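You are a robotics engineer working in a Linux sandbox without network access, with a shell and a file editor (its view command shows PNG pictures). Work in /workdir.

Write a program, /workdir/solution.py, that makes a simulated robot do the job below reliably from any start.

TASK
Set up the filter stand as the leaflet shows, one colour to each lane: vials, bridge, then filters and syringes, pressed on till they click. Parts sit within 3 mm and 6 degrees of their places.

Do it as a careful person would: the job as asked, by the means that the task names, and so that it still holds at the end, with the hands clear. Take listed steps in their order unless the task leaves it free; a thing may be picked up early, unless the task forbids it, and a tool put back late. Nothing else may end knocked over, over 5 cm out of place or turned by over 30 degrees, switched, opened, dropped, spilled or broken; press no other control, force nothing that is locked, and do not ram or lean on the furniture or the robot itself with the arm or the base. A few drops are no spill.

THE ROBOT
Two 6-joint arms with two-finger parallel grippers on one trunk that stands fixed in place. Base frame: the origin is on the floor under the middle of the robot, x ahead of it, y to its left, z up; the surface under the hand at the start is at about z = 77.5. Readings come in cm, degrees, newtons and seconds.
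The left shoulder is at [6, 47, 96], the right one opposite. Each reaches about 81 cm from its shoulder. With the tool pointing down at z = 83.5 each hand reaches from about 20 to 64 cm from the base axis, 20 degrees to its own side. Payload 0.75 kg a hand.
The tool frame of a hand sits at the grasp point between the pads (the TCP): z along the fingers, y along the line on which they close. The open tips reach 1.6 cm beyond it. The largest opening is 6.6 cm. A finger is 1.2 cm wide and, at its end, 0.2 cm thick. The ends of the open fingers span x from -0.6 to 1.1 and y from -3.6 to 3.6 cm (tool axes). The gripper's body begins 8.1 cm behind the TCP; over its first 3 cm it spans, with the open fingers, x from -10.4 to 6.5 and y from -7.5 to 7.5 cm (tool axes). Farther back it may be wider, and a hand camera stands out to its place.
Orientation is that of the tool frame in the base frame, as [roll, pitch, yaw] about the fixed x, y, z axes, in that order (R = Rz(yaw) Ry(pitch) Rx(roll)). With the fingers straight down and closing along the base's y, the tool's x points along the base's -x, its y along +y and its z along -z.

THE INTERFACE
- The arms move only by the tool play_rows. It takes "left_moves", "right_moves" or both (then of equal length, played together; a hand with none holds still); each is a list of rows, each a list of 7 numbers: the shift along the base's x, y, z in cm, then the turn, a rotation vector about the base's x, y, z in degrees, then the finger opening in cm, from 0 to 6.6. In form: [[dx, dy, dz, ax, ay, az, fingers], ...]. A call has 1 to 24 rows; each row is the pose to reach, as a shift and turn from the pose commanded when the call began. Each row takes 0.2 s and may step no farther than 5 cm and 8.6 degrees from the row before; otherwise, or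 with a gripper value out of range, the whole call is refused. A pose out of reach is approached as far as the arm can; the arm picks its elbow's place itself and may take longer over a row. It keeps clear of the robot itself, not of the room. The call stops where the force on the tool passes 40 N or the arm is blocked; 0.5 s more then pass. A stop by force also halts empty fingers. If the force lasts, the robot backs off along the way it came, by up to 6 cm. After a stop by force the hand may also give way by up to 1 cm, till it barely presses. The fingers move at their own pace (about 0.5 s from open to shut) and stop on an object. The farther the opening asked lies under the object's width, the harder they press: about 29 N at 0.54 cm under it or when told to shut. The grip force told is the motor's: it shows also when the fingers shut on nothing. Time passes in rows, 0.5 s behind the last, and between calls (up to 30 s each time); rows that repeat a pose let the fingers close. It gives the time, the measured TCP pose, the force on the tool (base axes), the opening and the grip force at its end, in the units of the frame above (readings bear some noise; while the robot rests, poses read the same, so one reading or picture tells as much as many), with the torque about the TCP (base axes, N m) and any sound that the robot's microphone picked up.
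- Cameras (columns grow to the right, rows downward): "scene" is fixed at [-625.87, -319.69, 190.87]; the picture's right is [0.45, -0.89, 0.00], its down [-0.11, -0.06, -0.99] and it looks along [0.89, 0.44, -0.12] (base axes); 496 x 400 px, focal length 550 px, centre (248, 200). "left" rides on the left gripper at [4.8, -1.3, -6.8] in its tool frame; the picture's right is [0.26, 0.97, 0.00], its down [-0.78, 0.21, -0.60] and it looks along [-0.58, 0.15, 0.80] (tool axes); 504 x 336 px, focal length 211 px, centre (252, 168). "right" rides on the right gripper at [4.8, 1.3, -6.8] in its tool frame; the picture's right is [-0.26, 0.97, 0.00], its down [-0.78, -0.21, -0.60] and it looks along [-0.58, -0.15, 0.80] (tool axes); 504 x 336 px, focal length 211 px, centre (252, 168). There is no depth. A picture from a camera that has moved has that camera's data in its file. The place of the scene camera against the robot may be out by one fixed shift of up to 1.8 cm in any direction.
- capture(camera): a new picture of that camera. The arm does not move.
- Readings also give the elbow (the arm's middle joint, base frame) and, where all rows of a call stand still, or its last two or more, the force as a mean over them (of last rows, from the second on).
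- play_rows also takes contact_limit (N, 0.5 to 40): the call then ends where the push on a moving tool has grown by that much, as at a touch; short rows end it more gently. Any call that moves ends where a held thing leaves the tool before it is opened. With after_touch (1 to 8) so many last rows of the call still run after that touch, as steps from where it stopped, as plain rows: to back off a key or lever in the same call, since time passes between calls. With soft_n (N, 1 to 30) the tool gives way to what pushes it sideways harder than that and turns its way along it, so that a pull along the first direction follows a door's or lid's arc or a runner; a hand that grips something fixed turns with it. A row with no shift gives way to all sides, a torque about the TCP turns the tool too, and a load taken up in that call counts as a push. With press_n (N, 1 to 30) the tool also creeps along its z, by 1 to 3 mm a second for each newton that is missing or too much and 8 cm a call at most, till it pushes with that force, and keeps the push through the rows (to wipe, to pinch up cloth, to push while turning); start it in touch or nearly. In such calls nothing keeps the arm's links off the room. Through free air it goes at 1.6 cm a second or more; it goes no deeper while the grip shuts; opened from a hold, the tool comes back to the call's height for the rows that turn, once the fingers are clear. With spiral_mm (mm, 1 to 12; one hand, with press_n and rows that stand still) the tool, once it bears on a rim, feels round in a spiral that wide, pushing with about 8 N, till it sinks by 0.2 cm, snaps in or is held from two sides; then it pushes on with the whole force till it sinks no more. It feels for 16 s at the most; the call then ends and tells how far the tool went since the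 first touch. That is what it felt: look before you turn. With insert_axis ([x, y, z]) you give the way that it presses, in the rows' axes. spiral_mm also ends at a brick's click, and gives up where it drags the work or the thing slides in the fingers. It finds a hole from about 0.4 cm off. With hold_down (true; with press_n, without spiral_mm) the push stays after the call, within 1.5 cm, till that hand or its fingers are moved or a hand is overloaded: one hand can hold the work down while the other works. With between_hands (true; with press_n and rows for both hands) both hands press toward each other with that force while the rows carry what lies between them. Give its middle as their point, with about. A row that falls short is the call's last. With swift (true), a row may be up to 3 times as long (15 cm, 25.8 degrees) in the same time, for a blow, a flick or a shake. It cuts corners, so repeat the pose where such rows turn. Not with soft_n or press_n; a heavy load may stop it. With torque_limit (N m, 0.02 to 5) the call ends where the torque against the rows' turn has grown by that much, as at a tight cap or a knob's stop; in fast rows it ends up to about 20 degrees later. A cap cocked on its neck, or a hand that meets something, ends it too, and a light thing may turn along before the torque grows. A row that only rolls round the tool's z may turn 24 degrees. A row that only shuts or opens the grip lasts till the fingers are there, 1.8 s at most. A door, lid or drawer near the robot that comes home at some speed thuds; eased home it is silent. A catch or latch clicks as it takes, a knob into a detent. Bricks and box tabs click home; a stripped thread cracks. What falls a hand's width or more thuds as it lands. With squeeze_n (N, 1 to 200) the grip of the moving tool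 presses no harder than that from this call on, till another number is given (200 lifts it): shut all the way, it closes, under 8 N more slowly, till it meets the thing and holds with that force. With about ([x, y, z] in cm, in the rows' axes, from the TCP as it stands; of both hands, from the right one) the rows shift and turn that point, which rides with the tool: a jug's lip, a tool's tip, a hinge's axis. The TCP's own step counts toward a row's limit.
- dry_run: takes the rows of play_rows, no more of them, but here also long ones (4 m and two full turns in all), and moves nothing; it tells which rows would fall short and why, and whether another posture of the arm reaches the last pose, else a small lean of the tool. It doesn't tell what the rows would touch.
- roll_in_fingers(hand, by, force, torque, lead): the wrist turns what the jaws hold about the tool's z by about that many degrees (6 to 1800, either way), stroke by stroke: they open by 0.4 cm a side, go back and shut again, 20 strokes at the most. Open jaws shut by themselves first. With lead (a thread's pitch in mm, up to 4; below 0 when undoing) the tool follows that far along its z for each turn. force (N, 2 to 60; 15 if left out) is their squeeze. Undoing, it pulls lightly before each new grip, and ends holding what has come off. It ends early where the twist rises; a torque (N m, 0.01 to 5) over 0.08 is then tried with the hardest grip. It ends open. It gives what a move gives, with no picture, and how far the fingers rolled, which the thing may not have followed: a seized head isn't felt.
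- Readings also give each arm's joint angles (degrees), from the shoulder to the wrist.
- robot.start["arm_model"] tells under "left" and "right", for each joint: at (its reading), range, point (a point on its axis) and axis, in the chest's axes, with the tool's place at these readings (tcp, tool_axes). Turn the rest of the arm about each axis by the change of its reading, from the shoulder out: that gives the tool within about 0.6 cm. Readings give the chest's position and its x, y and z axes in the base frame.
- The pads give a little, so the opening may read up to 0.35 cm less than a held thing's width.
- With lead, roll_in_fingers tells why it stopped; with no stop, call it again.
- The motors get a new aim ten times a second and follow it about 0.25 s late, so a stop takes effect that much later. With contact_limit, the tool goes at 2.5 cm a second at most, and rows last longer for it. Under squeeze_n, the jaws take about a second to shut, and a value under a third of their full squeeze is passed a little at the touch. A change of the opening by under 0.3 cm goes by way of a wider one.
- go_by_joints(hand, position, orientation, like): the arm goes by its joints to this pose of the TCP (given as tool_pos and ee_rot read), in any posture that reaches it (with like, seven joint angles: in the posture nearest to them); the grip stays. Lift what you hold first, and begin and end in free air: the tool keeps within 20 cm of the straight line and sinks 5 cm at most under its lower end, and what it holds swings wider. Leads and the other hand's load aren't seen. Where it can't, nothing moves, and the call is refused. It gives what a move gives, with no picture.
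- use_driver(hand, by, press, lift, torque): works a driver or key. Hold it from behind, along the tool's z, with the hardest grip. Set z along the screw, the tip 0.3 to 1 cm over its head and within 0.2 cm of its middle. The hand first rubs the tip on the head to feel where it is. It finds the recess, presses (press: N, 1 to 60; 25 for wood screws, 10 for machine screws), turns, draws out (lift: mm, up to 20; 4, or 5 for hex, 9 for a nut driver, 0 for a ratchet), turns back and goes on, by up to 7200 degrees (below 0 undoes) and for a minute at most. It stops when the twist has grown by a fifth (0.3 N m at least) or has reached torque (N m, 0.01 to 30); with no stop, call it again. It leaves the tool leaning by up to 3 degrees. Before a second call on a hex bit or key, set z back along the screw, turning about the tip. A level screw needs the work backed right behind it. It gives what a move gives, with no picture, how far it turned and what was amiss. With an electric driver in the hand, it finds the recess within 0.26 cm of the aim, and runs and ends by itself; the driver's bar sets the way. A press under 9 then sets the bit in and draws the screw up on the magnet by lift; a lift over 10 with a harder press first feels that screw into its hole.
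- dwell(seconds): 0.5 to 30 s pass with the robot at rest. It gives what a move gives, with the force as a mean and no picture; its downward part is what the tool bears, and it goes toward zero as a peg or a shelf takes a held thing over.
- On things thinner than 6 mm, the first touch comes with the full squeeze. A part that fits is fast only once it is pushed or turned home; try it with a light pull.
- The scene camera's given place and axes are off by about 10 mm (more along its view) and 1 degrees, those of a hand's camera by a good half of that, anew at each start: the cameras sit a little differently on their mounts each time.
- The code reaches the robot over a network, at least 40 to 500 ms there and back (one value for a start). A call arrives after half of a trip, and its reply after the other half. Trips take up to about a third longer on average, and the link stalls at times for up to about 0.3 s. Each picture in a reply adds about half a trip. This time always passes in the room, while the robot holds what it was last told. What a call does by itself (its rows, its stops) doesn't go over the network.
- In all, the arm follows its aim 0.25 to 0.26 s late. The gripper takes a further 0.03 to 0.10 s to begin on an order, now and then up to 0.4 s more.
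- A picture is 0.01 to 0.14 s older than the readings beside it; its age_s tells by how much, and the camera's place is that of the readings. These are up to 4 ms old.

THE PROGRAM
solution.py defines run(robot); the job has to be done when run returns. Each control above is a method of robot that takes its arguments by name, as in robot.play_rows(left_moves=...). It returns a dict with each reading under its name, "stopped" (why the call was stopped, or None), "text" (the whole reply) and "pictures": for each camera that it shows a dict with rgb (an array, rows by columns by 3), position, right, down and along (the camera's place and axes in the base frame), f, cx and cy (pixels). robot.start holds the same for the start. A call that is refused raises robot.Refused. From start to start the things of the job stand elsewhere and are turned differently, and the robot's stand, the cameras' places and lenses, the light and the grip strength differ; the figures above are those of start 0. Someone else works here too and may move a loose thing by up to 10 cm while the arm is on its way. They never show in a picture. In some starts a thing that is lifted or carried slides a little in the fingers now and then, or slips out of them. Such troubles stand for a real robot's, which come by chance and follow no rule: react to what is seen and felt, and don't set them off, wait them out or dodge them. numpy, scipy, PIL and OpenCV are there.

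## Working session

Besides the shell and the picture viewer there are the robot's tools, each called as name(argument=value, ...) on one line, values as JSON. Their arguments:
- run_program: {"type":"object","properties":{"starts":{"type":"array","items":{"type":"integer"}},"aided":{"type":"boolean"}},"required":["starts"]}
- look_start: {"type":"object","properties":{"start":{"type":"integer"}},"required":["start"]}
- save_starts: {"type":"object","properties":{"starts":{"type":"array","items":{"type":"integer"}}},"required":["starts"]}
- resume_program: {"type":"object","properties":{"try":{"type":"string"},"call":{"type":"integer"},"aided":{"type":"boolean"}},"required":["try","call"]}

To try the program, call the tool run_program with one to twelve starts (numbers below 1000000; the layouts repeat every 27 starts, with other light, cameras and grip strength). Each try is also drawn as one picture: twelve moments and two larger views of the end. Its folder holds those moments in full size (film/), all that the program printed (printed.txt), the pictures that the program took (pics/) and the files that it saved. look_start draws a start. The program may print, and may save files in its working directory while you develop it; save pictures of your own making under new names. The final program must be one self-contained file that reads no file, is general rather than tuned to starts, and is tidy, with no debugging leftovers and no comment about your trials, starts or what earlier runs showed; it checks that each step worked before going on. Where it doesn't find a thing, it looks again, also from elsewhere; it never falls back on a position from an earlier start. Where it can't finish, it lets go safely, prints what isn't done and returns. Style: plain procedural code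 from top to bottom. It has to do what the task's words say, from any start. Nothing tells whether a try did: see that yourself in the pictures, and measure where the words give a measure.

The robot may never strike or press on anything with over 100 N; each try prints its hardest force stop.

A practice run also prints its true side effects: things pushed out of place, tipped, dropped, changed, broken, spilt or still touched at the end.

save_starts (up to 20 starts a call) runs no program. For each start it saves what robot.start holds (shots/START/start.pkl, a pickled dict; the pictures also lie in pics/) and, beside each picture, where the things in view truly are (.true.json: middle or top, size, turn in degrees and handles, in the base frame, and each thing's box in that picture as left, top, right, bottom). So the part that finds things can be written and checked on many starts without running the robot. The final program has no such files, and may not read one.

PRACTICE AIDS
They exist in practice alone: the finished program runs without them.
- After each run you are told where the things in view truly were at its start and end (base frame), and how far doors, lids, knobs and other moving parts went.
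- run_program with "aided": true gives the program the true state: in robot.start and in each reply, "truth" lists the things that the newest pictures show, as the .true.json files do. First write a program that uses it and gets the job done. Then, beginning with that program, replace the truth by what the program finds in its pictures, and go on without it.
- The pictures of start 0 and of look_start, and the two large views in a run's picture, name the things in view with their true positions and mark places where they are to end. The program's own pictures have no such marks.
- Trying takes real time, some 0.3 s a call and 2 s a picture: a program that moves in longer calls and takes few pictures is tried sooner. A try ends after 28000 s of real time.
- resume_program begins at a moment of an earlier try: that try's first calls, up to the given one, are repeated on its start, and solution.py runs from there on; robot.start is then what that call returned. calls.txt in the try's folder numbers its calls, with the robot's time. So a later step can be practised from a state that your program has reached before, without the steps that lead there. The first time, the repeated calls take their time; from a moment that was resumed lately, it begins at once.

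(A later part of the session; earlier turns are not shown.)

View /workdir/view/a.png

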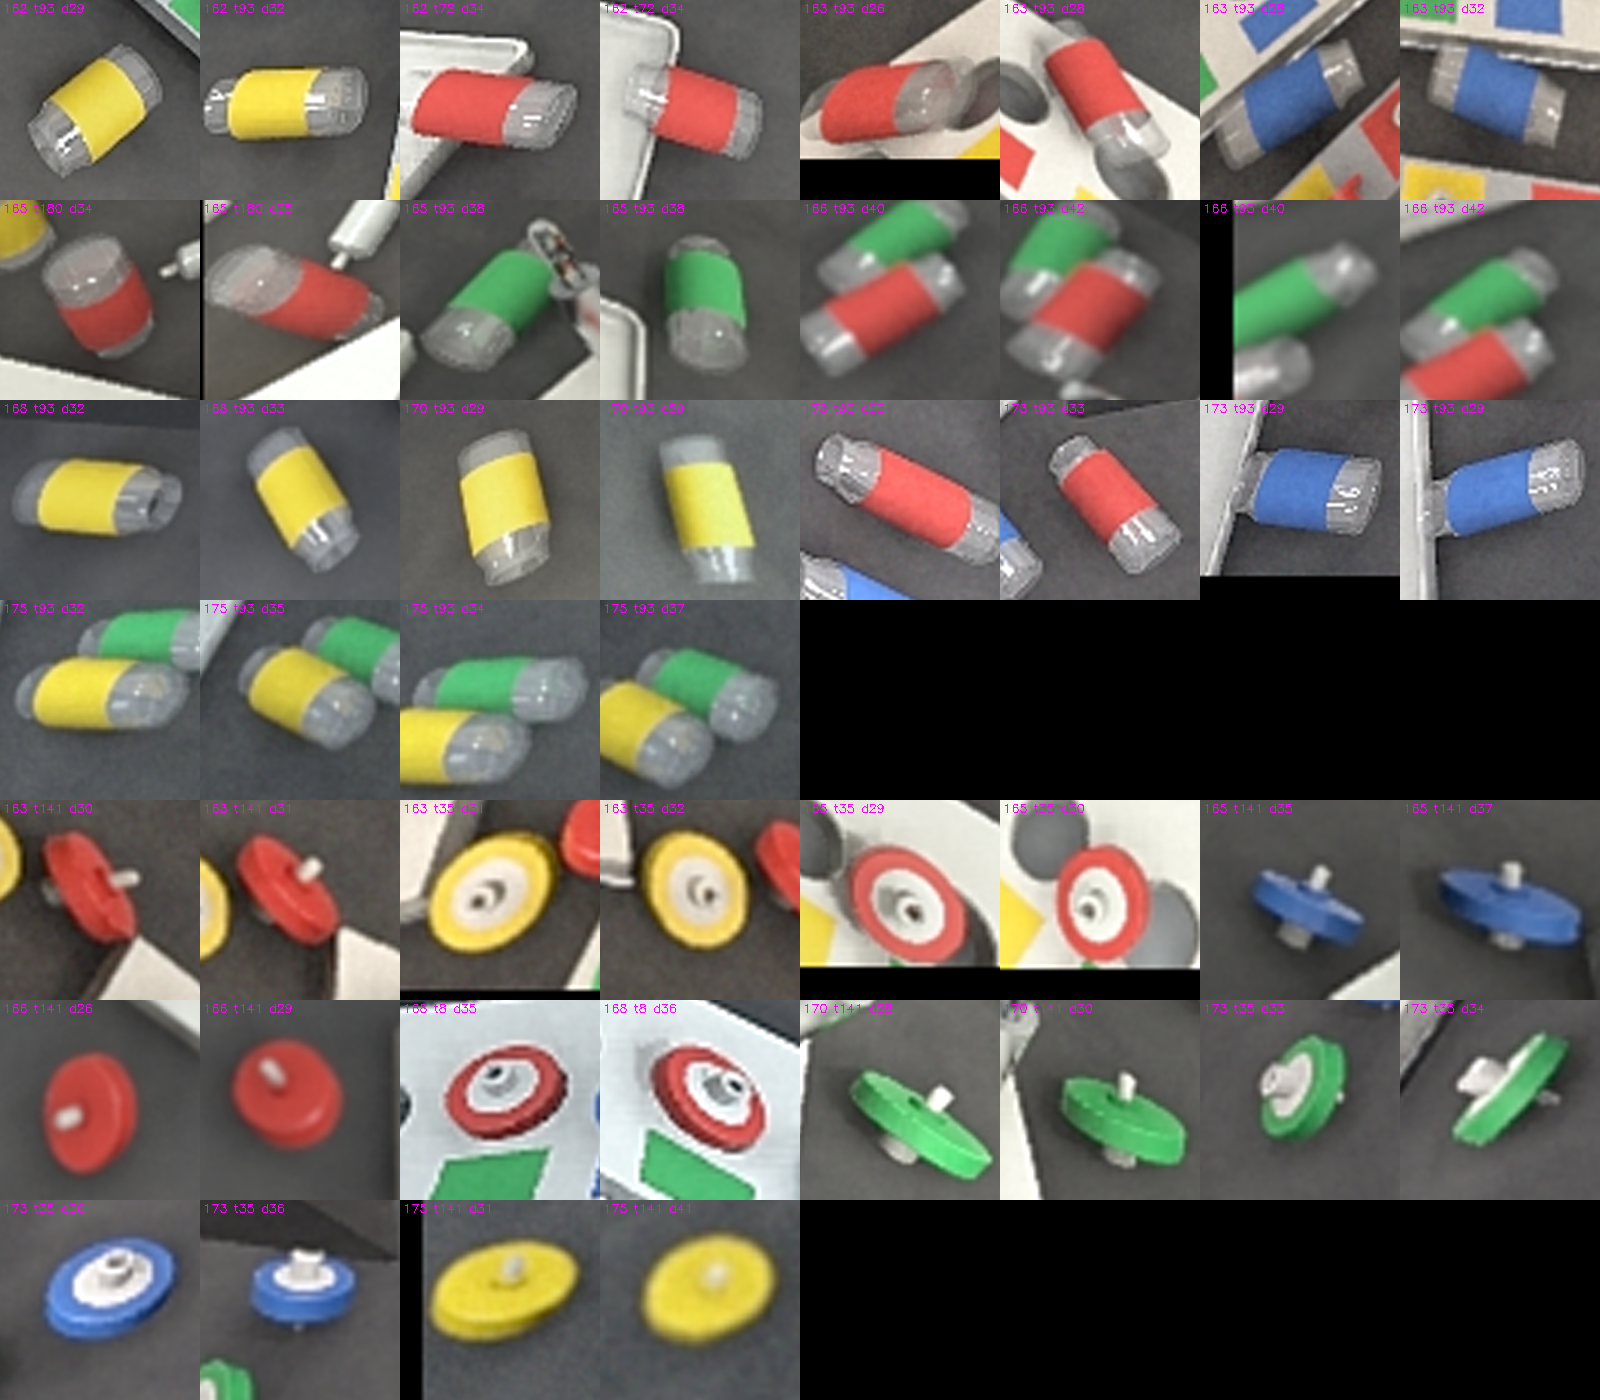

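```bash
cd /workdir && ./mk.sh && wc -l src/*.py && cat src/a_kin.py src/b_shape.py
```

```text
  115 src/a_kin.py
  184 src/b_shape.py
  108 src/c_fit.py
  148 src/d_move.py
  425 src/e_world.py
  293 src/f_plan.py
  362 src/g_job.py
 1635 total
import heapq
import itertools
import re

import numpy as np
import cv2
from scipy.spatial import ConvexHull, cKDTree
from scipy.spatial.transform import Rotation as Rot

SIDE = {'left': 1.0, 'right': -1.0}
UPPER, CRANK, FORE, HAND = 30.0, 5.955, 30.0, 19.975
LONG = float(np.hypot(UPPER, CRANK))
LIMITS = np.array([[-170, 170], [-100, 68], [8, 172], [-168, 168], [-100, 121], [-168, 168]])
TABLE = 77.5
UP = np.array([0.0, 0.0, 1.0])
EYE = np.eye(3)


def rz(a):
    c, s = np.cos(np.radians(a)), np.sin(np.radians(a))
    return np.array([[c, -s, 0], [s, c, 0], [0, 0, 1.0]])


def ry(a):
    c, s = np.cos(np.radians(a)), np.sin(np.radians(a))
    return np.array([[c, 0, s], [0, 1.0, 0], [-s, 0, c]])


def turn(v):
    return cv2.Rodrigues(np.radians(np.asarray(v, float)))[0]


def unturn(R):
    return Rot.from_matrix(R).as_rotvec(degrees=True)


def wrap(a):
    return (a + 180) % 360 - 180


def norm(v):
    return float(np.linalg.norm(v))


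def bearing(v):
    return float(np.degrees(np.arctan2(v[1], v[0])))


def shoulder(h):
    return np.array([6.0, 47 * SIDE[h], 96.0])


def tool_rot(az, tilt):
    """Fingers leaning by tilt from straight down toward the bearing az, closing level."""
    return rz(az) @ ry(-tilt) @ np.diag([-1.0, 1.0, -1.0])


def chain(h, q):
    """TCP, tool axes, and the points and axes of the six joints."""
    s = -SIDE[h]
    R0 = rz(s * q[0])
    R1 = R0 @ ry(q[1])
    R2 = R1 @ ry(q[2])
    R3 = R2 @ rz(s * q[3])
    R = R3 @ ry(q[4]) @ rz(s * q[5])
    base = shoulder(h)
    elbow = base + R1 @ [CRANK, 0, UPPER]
    wrist = elbow + FORE * R2[:, 2]
    points = np.array([base, base, elbow, wrist, wrist, wrist])
    axes = np.array([s * UP, R0[:, 1], R0[:, 1], s * R2[:, 2], R3[:, 1], s * R[:, 2]])
    return wrist + HAND * R[:, 2], R, points, axes


def jacobian(h, q):
    """Shift (cm) and turn (degrees) of the tool for a degree of each joint."""
    p, R, points, axes = chain(h, q)
    return np.vstack([np.radians(np.cross(axes, p - points)).T, axes.T])


def joints(h, p, R):
    s = -SIDE[h]
    w = p - R[:, 2] * HAND - shoulder(h)
    az = bearing(w)
    bend = np.arccos(np.clip((w @ w - LONG ** 2 - FORE ** 2) / (2 * LONG * FORE), -1, 1))
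    crank = np.degrees(np.arctan2(CRANK, UPPER))
    q1 = np.degrees(np.arctan2(np.hypot(w[0], w[1]), w[2])
                    - np.arctan2(FORE * np.sin(bend), LONG + FORE * np.cos(bend))) - crank
    q2 = np.degrees(bend) + crank
    M = (rz(az) @ ry(q1 + q2)).T @ R
    a, c = bearing(M[:, 2]), bearing([-M[2, 0], M[2, 1]])
    b = np.degrees(np.arccos(np.clip(M[2, 2], -1, 1)))
    return np.array([s * az, q1, q2, s * a, b, s * c])


def loads(h, q):
    """How much of the arm's weight bears on each joint."""
    p, R, points, axes = chain(h, q)
    arm = p - 12 * R[:, 2] - points
    return (axes[:, 1] * arm[:, 0] - axes[:, 0] * arm[:, 1]) / [1, 50, 30, 8, 8, 8]


def true_pose(h, q, cal):
    """Where the jaws really are at the joint readings q: offsets, sag, base shift, jaw offset."""
    p, R = chain(h, q + cal[:6] + cal[6:12] * loads(h, q))[:2]
    return p + cal[12:15] + R @ cal[15:18], R @ turn(cal[18:21])


def aim(h, p, R, cal):
    """The joint readings at which the jaws really are at p, R."""
    a, A = p, R
    for _ in range(4):
        q = joints(h, a, A)
        b, B = true_pose(h, q, cal)
        a, A = a + p - b, R @ B.T @ A
    return joints(h, a, A)


# ---------------------------------------------------------------- shapes of the things

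COLOURS = ['red', 'yellow', 'green', 'blue']
BRIGHT, DARK = 4, 5
CHANNELS = np.array([[.92, -.58, -.58], [.42, .42, -1.08], [-.58, .92, -.58], [-.68, -.48, .92],
                     [1 / 3, 1 / 3, 1 / 3], [-1 / 3, -1 / 3, -1 / 3]], np.float32)
D = dict(pitch=5.0, slot=5.2, pin=11.3, plate=1.9, sa=12.83, sb=4.82, well=1.49, pw=1.6, py0=-4.3, py1=-2.1,
         deck=2.82, ba=12.61, bb=1.61, bw=1.6, bh=1.4, eye=.43, port=3.6,
         vr=1.42, v0=1.33, v1=4.52, fr=1.645, f0=1.0, f1=1.9, ff=.09, fz=1.9, fw=1.05, f2=2.8,
         sr=.875, s0=4.874, s1=8.455, rod=.54, s2=9.3, s3=11.877, thumb=.928, s4=12.11,
         pr=.764, p0=3.694, br=.852, b0=.986, tr=.213, t0=.07, ka=10.62, kb=3.22, fb=2.0, yb=4.8)
LANES = (np.arange(4) - 1.5) * D['pitch']
SLOTS = (np.arange(4) - 1.5) * D['slot']


def hull(points):
    """A convex solid: its planes, middle, radius and points."""
    points = np.array(points, float)
    middle = (points.min(0) + points.max(0)) / 2
    planes = np.unique(ConvexHull(points).equations.round(6), axis=0)
    return planes, middle, np.linalg.norm(points - middle, axis=1).max(), points


def span(a, b):
    return np.linspace(a, b, 2 + int(norm(np.subtract(b, a))))


def hexahedron(corners):
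    corners = np.array(corners, float)
    wires = [span(corners[i], corners[i + k]) for k in (1, 2, 4) for i in range(8) if not i & k]
    return (*hull(corners)[:3], np.concatenate(wires))


def box(a, b, z0, z1, x=0.0, y=0.0):
    return hexahedron([[x + i * a, y + j * b, z] for i in (-1, 1) for j in (-1, 1) for z in (z0, z1)])


def rod(r, z0, z1, x=0.0):
    return hull([[x + r * np.cos(a), r * np.sin(a), z] for a in np.arange(16) * np.pi / 8 for z in span(z0, z1)])


def cloud(solids):
    points = np.concatenate([solid[3] for solid in solids])
    return points[np.unique(np.round(points / .7), axis=0, return_index=True)[1]]


SOLIDS = {
    'stand': [box(12.85, 4.85, 0, 1.88)] + [rod(r, 1.9, z, x) for x in (-11.3, 11.3) for r, z in ((.75, 7.2), (.4, 10.1))],
    'bridge': [box(12.6, 1.6, 2.0, 2.82)] + [box(1.3, 1.6, 0, 2.0, x) for x in (-11.3, 11.3)] + [rod(.5, 2.8, 3.6, x) for x in LANES],
    'vial': [rod(1.4, 1.4, 4.5), rod(1.4, 0, 5.7)],
    'filter': [rod(1.57, 1.15, 1.9), rod(.5, 1.8, 2.8), rod(.2, 0, 1.0)],
    'syringe': [rod(.84, 4.9, 8.4), rod(.44, 8.2, 12.0), rod(.8, 12.0, 12.1), rod(.7, 1.2, 3.7), rod(1.3, 8.8, 9.05),
                rod(.84, 1.1, 4.9), rod(.2, 0, 1.0)],
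    'filter block': [box(10.6, 3.2, 0, 2.0)],
    'syringe block': [box(10.6, 3.2, 0, 4.8)],
    'monitor': [box(18.3, 3.2, 4.5, 36.3, 0, .5), box(10, 9.8, 0, 2.5, 0, 2.8)],
}
CLOUDS = {kind: cloud(solids) for kind, solids in SOLIDS.items()}


def side(a, b, n, inward, channel):
    """Edge samples: points, tangents, the way into the feature, and the colour channel it shows in."""
    a, b = np.array(a, float), np.array(b, float)
    t = .12 + .76 * (np.arange(n) + .5) / n
    return a + t[:, None] * (b - a), np.tile((b - a) / norm(b - a), (n, 1)), np.tile(np.array(inward, float), (n, 1)), np.full(n, channel)


def frame(x0, x1, y0, y1, z, channel, n=6, m=6):
    return [side([x0, y0, z], [x1, y0, z], n, [0, 1, 0], channel), side([x0, y1, z], [x1, y1, z], n, [0, -1, 0], channel),
            side([x0, y0, z], [x0, y1, z], m, [1, 0, 0], channel), side([x1, y0, z], [x1, y1, z], m, [-1, 0, 0], channel)]


def ring(x, z, r, n, channel, way=1):
    a = np.arange(n) * 2 * np.pi / n
    u = np.c_[np.cos(a), np.sin(a), 0 * a]
    return [x, 0, z] + r * u, np.cross(UP, u), -way * u, np.full(n, channel)


def drum(r, z0, z1, channel, eye, n=40, m=8, ends=(0, 1), capped=True):
    """The outline of an upright cylinder, or of a mere sleeve, as seen from eye."""
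    out = []
    for end in ends:
        z = (z0, z1)[end]
        P, T, I, K = ring(0, z, r, n, channel)
        wall = ((P - eye) * I).sum(1) > 0
        cap = capped and (eye[2] > z if end else eye[2] < z)
        I = I if cap else np.tile(UP * (-1 if end else 1), (n, 1))
        out.append([v[wall != cap] for v in (P, T, I, K)])
    d = np.hypot(eye[0], eye[1])
    for s in (-1, 1) if d > 1.05 * r else ():
        a = np.arctan2(eye[1], eye[0]) + s * np.arccos(r / d)
        u = np.array([np.cos(a), np.sin(a), 0])
        out.append(side(r * u + z0 * UP, r * u + z1 * UP, m, -u, channel))
    return out


def rounded(parts, fillet, eye):
    """An outline grown by the radius of its rounded edges."""
    P, T, I, K = (np.concatenate(v) for v in zip(*parts))
    n = np.cross(T, P - eye)
    n *= -np.sign((n * I).sum(1))[:, None] / np.linalg.norm(n, axis=1, keepdims=True)
    return [(P + fillet * n, T, -n, K)]


def slab(a, b, z, eye):
    """The outline of a white block on the dark table."""
    out = []
    for u, v in (([a, 0, 0], [0, b, 0]), ([-a, 0, 0], [0, b, 0]), ([0, b, 0], [a, 0, 0]), ([0, -b, 0], [a, 0, 0])):
        u, v = np.array(u), np.array(v)
        near = (eye - u) @ u > 0
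        lift = 0 if near else z
        out.append(side(u - v + lift * UP, u + v + lift * UP, int(2.5 * norm(v)), UP if near else -u / norm(u), BRIGHT))
    return out


def outline(kind, colour, eye):
    if kind == 'stand':
        parts = frame(-D['sa'], D['sa'], -D['sb'], D['sb'], D['plate'], BRIGHT, 24, 10)
        for k, x in enumerate(LANES):
            parts += frame(x - D['pw'], x + D['pw'], D['py0'], D['py1'], D['plate'] + .04, k)
            parts.append(ring(x, D['plate'], D['well'], 20, DARK))
    elif kind == 'bridge':
        parts = frame(-D['ba'], D['ba'], -D['bb'], D['bb'], D['deck'], BRIGHT, 24, 4)
        parts += [ring(x, D['deck'], D['eye'], 12, DARK) for x in (-D['pin'], D['pin'])]
        for k, x in enumerate(LANES):
            parts += frame(x - D['bw'], x + D['bw'], -D['bh'], D['bh'], D['deck'] + .02, k)
    elif kind == 'vial':
        parts = drum(D['vr'], D['v0'], D['v1'], colour, eye, 48, 12, capped=False)
    elif kind == 'filter':
        parts = rounded(drum(D['fr'] - D['ff'], D['f0'] + D['ff'], D['f1'] - D['ff'], colour, eye, 56, 3), D['ff'], eye)
        if eye[2] > D['f1'] + .15 * np.hypot(eye[0], eye[1]):
            parts.append(ring(0, D['fz'], D['fw'], 24, colour, -1))
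    elif kind == 'syringe':
        parts = drum(D['sr'], D['s0'], D['s1'], colour, eye, 24, 14, (0, 1) if eye[2] < D['s1'] else (0,), False)
        parts += drum(D['rod'], D['s2'], D['s3'], colour, eye, 0, 10, ())
        parts += drum(D['thumb'], D['s3'], D['s4'], colour, eye, 28, 1)
        parts += drum(D['pr'], D['p0'], 4.5, DARK, eye, 20, 0, (0,), False)
        parts += drum(D['br'], D['b0'], 4.5, BRIGHT, eye, 24, 12, (0,), False)
        parts += drum(D['tr'], D['t0'], .7, BRIGHT, eye, 10, 3, (0,), False)
    else:
        z, r = (D['fb'], .6) if kind == 'filter block' else (D['yb'], .98)
        parts = slab(D['ka'], D['kb'], z, eye) + [ring(x, z, r, 16, DARK) for x in SLOTS]
    return [np.concatenate(v) for v in zip(*parts)]


def finger_corners(opening, s, back):
    """Inner and outer corners of one finger, so far behind its end, in the jaw frame."""
    y = opening / 2
    return np.array([[x, s * (y + w), 1.51 - back] for x in (-.249 - .357 * back, .74 + .202 * back)
                     for w in (.007 + .099 * back, .192 + .436 * back)])


def fingers(opening, length):
    return [hexahedron(np.r_[finger_corners(opening, s, 0), finger_corners(opening, s, length)]) for s in (-1, 1)]


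def finger_outline(opening):
    parts = []
    for s in (-1, 1):
        tip, mid, far = (finger_corners(opening, s, back) for back in (0, 4.2, 5.5))
        if opening > 2.5:
            parts += [side(tip[0], far[0], 24, [.3, s, 0], DARK), side(tip[0], tip[2], 8, [0, s, -1], DARK)]
        parts.append(side(tip[3], mid[3], 24, [-1, 0, -.2], DARK))
    return [np.concatenate(v) for v in zip(*parts)]


def hidden(eye, points, solids, slack):
    """Which points lie behind one of the solids, these grown by slack."""
    out = np.zeros(len(points), bool)
    rays = points - eye
    length = (rays ** 2).sum(1)
    for planes, middle, radius, _ in solids:
        t = np.clip(rays @ (middle - eye) / length, 0, 1)
        near = np.flatnonzero(((eye + t[:, None] * rays - middle) ** 2).sum(1) < (radius + max(slack, 0)) ** 2)
        if len(near):
            gap = planes[:, :3] @ eye + planes[:, 3] - slack
            rate = rays[near] @ planes[:, :3].T
            t = -gap / np.where(abs(rate) < 1e-9, 1e-9, rate)
            enter = np.where(rate <= -1e-9, t, 0).max(1)
            leave = np.where(rate > -1e-9, t, 1).min(1)
            out[near] |= np.maximum(enter, 0) < np.minimum(leave, 1 - .25 / np.sqrt(length[near]))
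    return out
```

```bash
cd /workdir && cat src/c_fit.py src/d_move.py
```

```text
# ---------------------------------------------------------------- fitting shapes to pictures

EDGE_BIAS, FAINTEST = .15, 3.5


def project(Y, lens):
    return Y[:, :2] / np.maximum(Y[:, 2:], .3) * lens[0] + lens[1:]


def in_picture(u, depth, margin=4):
    return (depth > 1) & (u[:, 0] > margin) & (u[:, 0] < 503 - margin) & (u[:, 1] > margin) & (u[:, 1] < 335 - margin)


def edge_normals(edges, t, R, lens):
    P, T, I = (v @ R.T for v in edges[:3])
    P = P + t
    u = project(P, lens)
    along, inward = project(P + .01 * T, lens) - u, project(P + .01 * I, lens) - u
    n = np.c_[along[:, 1], -along[:, 0]]
    n /= np.linalg.norm(n, axis=1, keepdims=True) + 1e-12
    return P, u, n * -np.sign((n * inward).sum(1))[:, None]


def peak(values, weights):
    """Where each row has its weighted maximum, between the samples, and how high that is."""
    j = np.argmax((values * weights)[:, 1:-1], 1) + 1
    k = np.arange(len(j))
    a, b, c = values[k, j - 1], values[k, j], values[k, j + 1]
    return j + np.clip(.5 * (a - c) / np.minimum(a - 2 * b + c, -1e-6), -1, 1), np.where((b >= a) & (b >= c), b, 0)


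def edge_offsets(img, u, n, channel, width):
    """How far out along each normal the feature's edge lies (px), by its colour and by its light, and its strength."""
    s = np.arange(-width - 3, width + 3.01, .5)
    at = (u[:, None] + n[:, None] * s[None, :, None]).astype(np.float32)
    across = np.c_[-n[:, 1], n[:, 0]].astype(np.float32)
    profile = sum(cv2.remap(img, at[..., 0] + k * across[:, :1], at[..., 1] + k * across[:, 1:], cv2.INTER_CUBIC,
                            borderMode=cv2.BORDER_REPLICATE) for k in (-.7, 0, .7)) / 3
    coded, linear = (v[:, :-4] + 2 * v[:, 1:-3] - 2 * v[:, 3:-1] - v[:, 4:] for v in (profile / 4, profile ** 2))
    s = s[2:-2]
    drop = np.einsum('nsk,nk->ns', coded, CHANNELS[channel])
    j, strength = peak(drop, np.exp(-.5 * (s / (width + .5)) ** 2) * (abs(s) <= width + .01))
    near = abs(np.arange(len(s)) - j[:, None]) <= 2.5
    step = (linear * near[..., None]).sum(1)
    exact, height = peak(np.einsum('nsk,nk->ns', linear, step), near)
    return s[0] + .5 * j, s[0] + .5 * np.where(height > 0, exact, j), strength


def pose_gap(a, b):
    """The shift (cm) and turn (degrees) from pose a to pose b, in a's axes."""
    return np.r_[(b[0] - a[0]) @ a[1], np.degrees(cv2.Rodrigues(a[1].T @ b[1])[0].ravel())]


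def nudge(a, d):
    return a[0] + a[1] @ d[:3], a[1] @ turn(d[3:])


def compose(a, b):
    return a[0] + a[1] @ b[0], a[1] @ b[1]


def invert(a):
    return -a[0] @ a[1], a[1].T


def carry(b):
    """How a nudge of a pose shows in the pose b that rides on it."""
    A = np.zeros((6, 6))
    A[:3, :3] = A[3:, 3:] = b[1].T
    A[:3, 3:] = b[1].T @ np.radians(np.cross(EYE, b[0]).T)
    return A


def edge_slopes(edges, rel, lens):
    """Where edge samples show, their outward normals, and how far a nudge of the pose moves them out (px)."""
    P, u, n = edge_normals(edges, *rel, lens)
    z = np.maximum(P[:, 2:], .3)
    g = (np.c_[n, -(n * P[:, :2]).sum(1, keepdims=True) / z] * lens[0] / z) @ rel[1]
    return u, n, np.c_[g, np.radians(np.cross(edges[0], g))], in_picture(u, P[:, 2])


def fit(pic, edges_at, rel, cov, width, prior=None):
    """Moves the pose rel (thing in camera) till the edges lie on the picture's. Gives None if too little shows."""
    prior = rel if prior is None else prior
    firm = np.linalg.inv(cov)
    widths = np.r_[np.geomspace(width, 1.5, int(2.5 + 2.5 * np.log(width))), 1.5]
    for step, width in enumerate(widths):
        if step in (0, len(widths) // 2):
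            edges = edges_at(rel)
            if len(edges[0]) < 12:
                return None
        u, n, J, seen = edge_slopes(edges, rel, pic['lens'])
        rough, off, strength = edge_offsets(pic['img'], u, n, edges[3], width)
        w = (seen & (strength > FAINTEST)) / (1 + (off / (.3 * width)) ** 2) ** 2 / max(.45, .3 * width) ** 2
        J = np.c_[J, edges[3][:, None] == np.arange(6)]
        A, b = J.T @ (J * w[:, None]), J.T @ (w * off)
        bias = A[:6, 6:] / (np.diag(A)[6:] + EDGE_BIAS ** -2)
        info, pull = A[:6, :6] - bias @ A[6:, :6], b[:6] - bias @ b[6:]
        last = rel
        rel = nudge(rel, np.linalg.solve(info + firm, pull - firm @ pose_gap(prior, rel)))
    if seen.sum() < 12:
        return None
    good = seen & (strength > FAINTEST) & (abs(rough) < max(1, .05 * pic['lens'][0] / norm(rel[0])))
    tinted = seen & (edges[3] < BRIGHT)
    return dict(rel=rel, at=last, info=info, pull=pull, count=int(good.sum()), share=good.sum() / seen.sum(),
                tinted=int(tinted.sum()), match=good[tinted if tinted.sum() > 8 else seen].mean())


# ---------------------------------------------------------------- driving the arms

ROBOT = {}
ARMS = {'left': {}, 'right': {}}
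SOUNDS = []


def read_pose(reply, h):
    return np.array(reply[h + '_tool_pos'], float), Rot.from_euler('xyz', reply[h + '_ee_rot'], degrees=True).as_matrix()


def note(reply):
    for h, arm in ARMS.items():
        arm.update(q=joints(h, *read_pose(reply, h)), opening=reply[h + '_opening'])
    SOUNDS.extend(re.findall('snap|click|pop|thud', str(reply.get('heard'))))


def jaw(h):
    return true_pose(h, ARMS[h]['q'], ARMS[h]['cal'])


def friction(h, q):
    """How far each joint sags from its command, and the half width of the band in which it sticks."""
    p, R, points, axes = chain(h, q)
    reach = norm((p - 12 * R[:, 2] - points[0])[:2]) - 33
    low = np.array([-.2, -.1 + .02 * reach, 0, -.1, -.15, -.1])
    high = np.array([.2, 1.4 + .06 * reach, .85, .1, .25, .1])
    return (low + high) / 2, (high - low) / 2


def between(h, a, b, shift, angle):
    """Joint steps from a to b, none of which moves the tool by more than shift or angle."""
    n = max(1, int(np.ceil(abs(b - a).max() / 12)))
    while True:
        path = [a + (b - a) * k / n for k in range(n + 1)]
        poses = [chain(h, q)[:2] for q in path]
        gaps = np.array([pose_gap(u, v) for u, v in zip(poses, poses[1:])])
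        worst = max(np.linalg.norm(gaps[:, :3], axis=1).max() / shift, np.linalg.norm(gaps[:, 3:], axis=1).max() / angle)
        if worst <= 1:
            return path[1:]
        n = max(n + 1, int(n * worst))


def play(h, commands):
    """Plays joint commands as rows. Gives False if the arm was stopped on its way."""
    arm = ARMS[h]
    path = [q for a, b in zip([arm['command']] + commands, commands) for q in between(h, a, b, 4.8, 8.3)]
    for i in range(0, len(path), 24):
        p0, R0 = chain(h, arm['command'])[:2]
        poses = [chain(h, q)[:2] for q in path[i:i + 24]]
        rows = [[float(v) for v in (*(p - p0), *unturn(R @ R0.T), arm['grip'])] for p, R in poses]
        reply = ROBOT['it'].play_rows(**{h + '_moves': rows})
        note(reply)
        arm['command'] = path[i:i + 24][-1]
        if reply['stopped'] or 'out of reach' in reply['text'] or norm(read_pose(reply, h)[0] - poses[-1][0]) > 9:
            arm.update(command=arm['q'].copy(), lead=np.zeros(6), exact=False)
            return False
    return True


def follow(h, path):
    """Takes the arm through these joint readings, commanding ahead by sag and friction."""
    arm = ARMS[h]
    commands = []
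    for last, q in zip([arm['q']] + path, path):
        arm['lead'] = np.clip(arm['lead'] + (q - last) / .06, -1, 1)
        sag, band = friction(h, q)
        commands.append(q - sag + arm['lead'] * band)
    return play(h, commands + commands[-1:])


def straight(h, start, goal, step):
    """Joint readings along the straight line between two poses of the jaws."""
    gap = pose_gap(start, goal)
    n = int(np.ceil(max(norm(gap[:3]) / step, norm(gap[3:]) / 5, .1)))
    return [aim(h, *nudge(start, gap * k / n), ARMS[h]['cal']) for k in range(1, n + 1)]


def glide(h, goal, step=1.5):
    return follow(h, straight(h, jaw(h), goal, step))


def synchronise(h):
    """Makes the commanded pose known again, which it isn't at the start or after a stop."""
    arm = ARMS[h]
    q = arm['q'] - friction(h, arm['q'])[0]
    p, R = chain(h, q)[:2]
    try:
        reply = ROBOT['it'].go_by_joints(hand=h, position=p.tolist(), like=np.insert(q, 2, 0).tolist(),
                                         orientation=Rot.from_matrix(R).as_euler('xyz', degrees=True).tolist())
    except ROBOT['it'].Refused:
        return
    note(reply)
    arm.update(command=q, lead=np.zeros(6), exact=not reply['stopped'])


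def inch(h, dq, rows=2):
    """A small step of single joints from the last command; the others rest amid their friction."""
    arm = ARMS[h]
    lead = np.where(abs(dq) > .02, np.sign(dq), 0)
    start = arm['command'] + (lead - arm['lead']) * friction(h, arm['q'])[1] * [.8, .85, .58, .8, .8, .8]
    arm['lead'] = lead
    return play(h, [start + dq * k / rows for k in range(1, rows + 1)] + [start + dq])


def levers(h, point):
    """How far a point that rides with the tool goes for a degree of each joint."""
    p, R, points, axes = chain(h, ARMS[h]['q'])
    return np.radians(np.cross(axes, point - points)).T


def centre(h, offset, spot, tolerance):
    """Brings a point given in the jaw frame over a spot, where the shoulder alone will lower it."""
    for _ in range(5):
        p, R = jaw(h)
        point = p + R @ offset
        J = levers(h, point)
        miss = spot - point
        miss = miss[:2] - J[:2, 1] * miss[2] / J[2, 1]
        if norm(miss) < tolerance:
            return True
        A = J[:2, [0, 2]] - np.outer(J[:2, 1], J[2, [0, 2]]) / J[2, 1]
        dq = np.linalg.solve(A.T @ A + .004 * np.eye(2), A.T @ miss)
        dq = np.clip(dq * (abs(dq) * np.linalg.norm(A, axis=0) > .5 * tolerance), -.5, .5) * [.9, .75]
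        if not inch(h, np.array([dq[0], 0, dq[1], 0, 0, 0])):
            break
    return False


def sink(h, depth):
    """Lowers the tool by the shoulder alone, which pushes straight down and not aside."""
    dq = depth / -levers(h, jaw(h)[0])[2, 1]
    return inch(h, np.array([0, dq, 0, 0, 0, 0]), int(np.ceil(depth / .2)))


def swung(h, pose, rise):
    """The pose from which the shoulder alone lowers the jaws by rise to the given one."""
    q = aim(h, *pose, ARMS[h]['cal'])
    return true_pose(h, q - [0, np.degrees(rise / norm((pose[0] - shoulder(h))[:2])), 0, 0, 0, 0], ARMS[h]['cal'])


def set_grip(h, opening):
    ARMS[h]['grip'] = opening
    inch(h, np.zeros(6), 3)
    if opening > 0 and abs(ARMS[h]['opening'] - opening) > .3:
        inch(h, np.zeros(6), 3)
```

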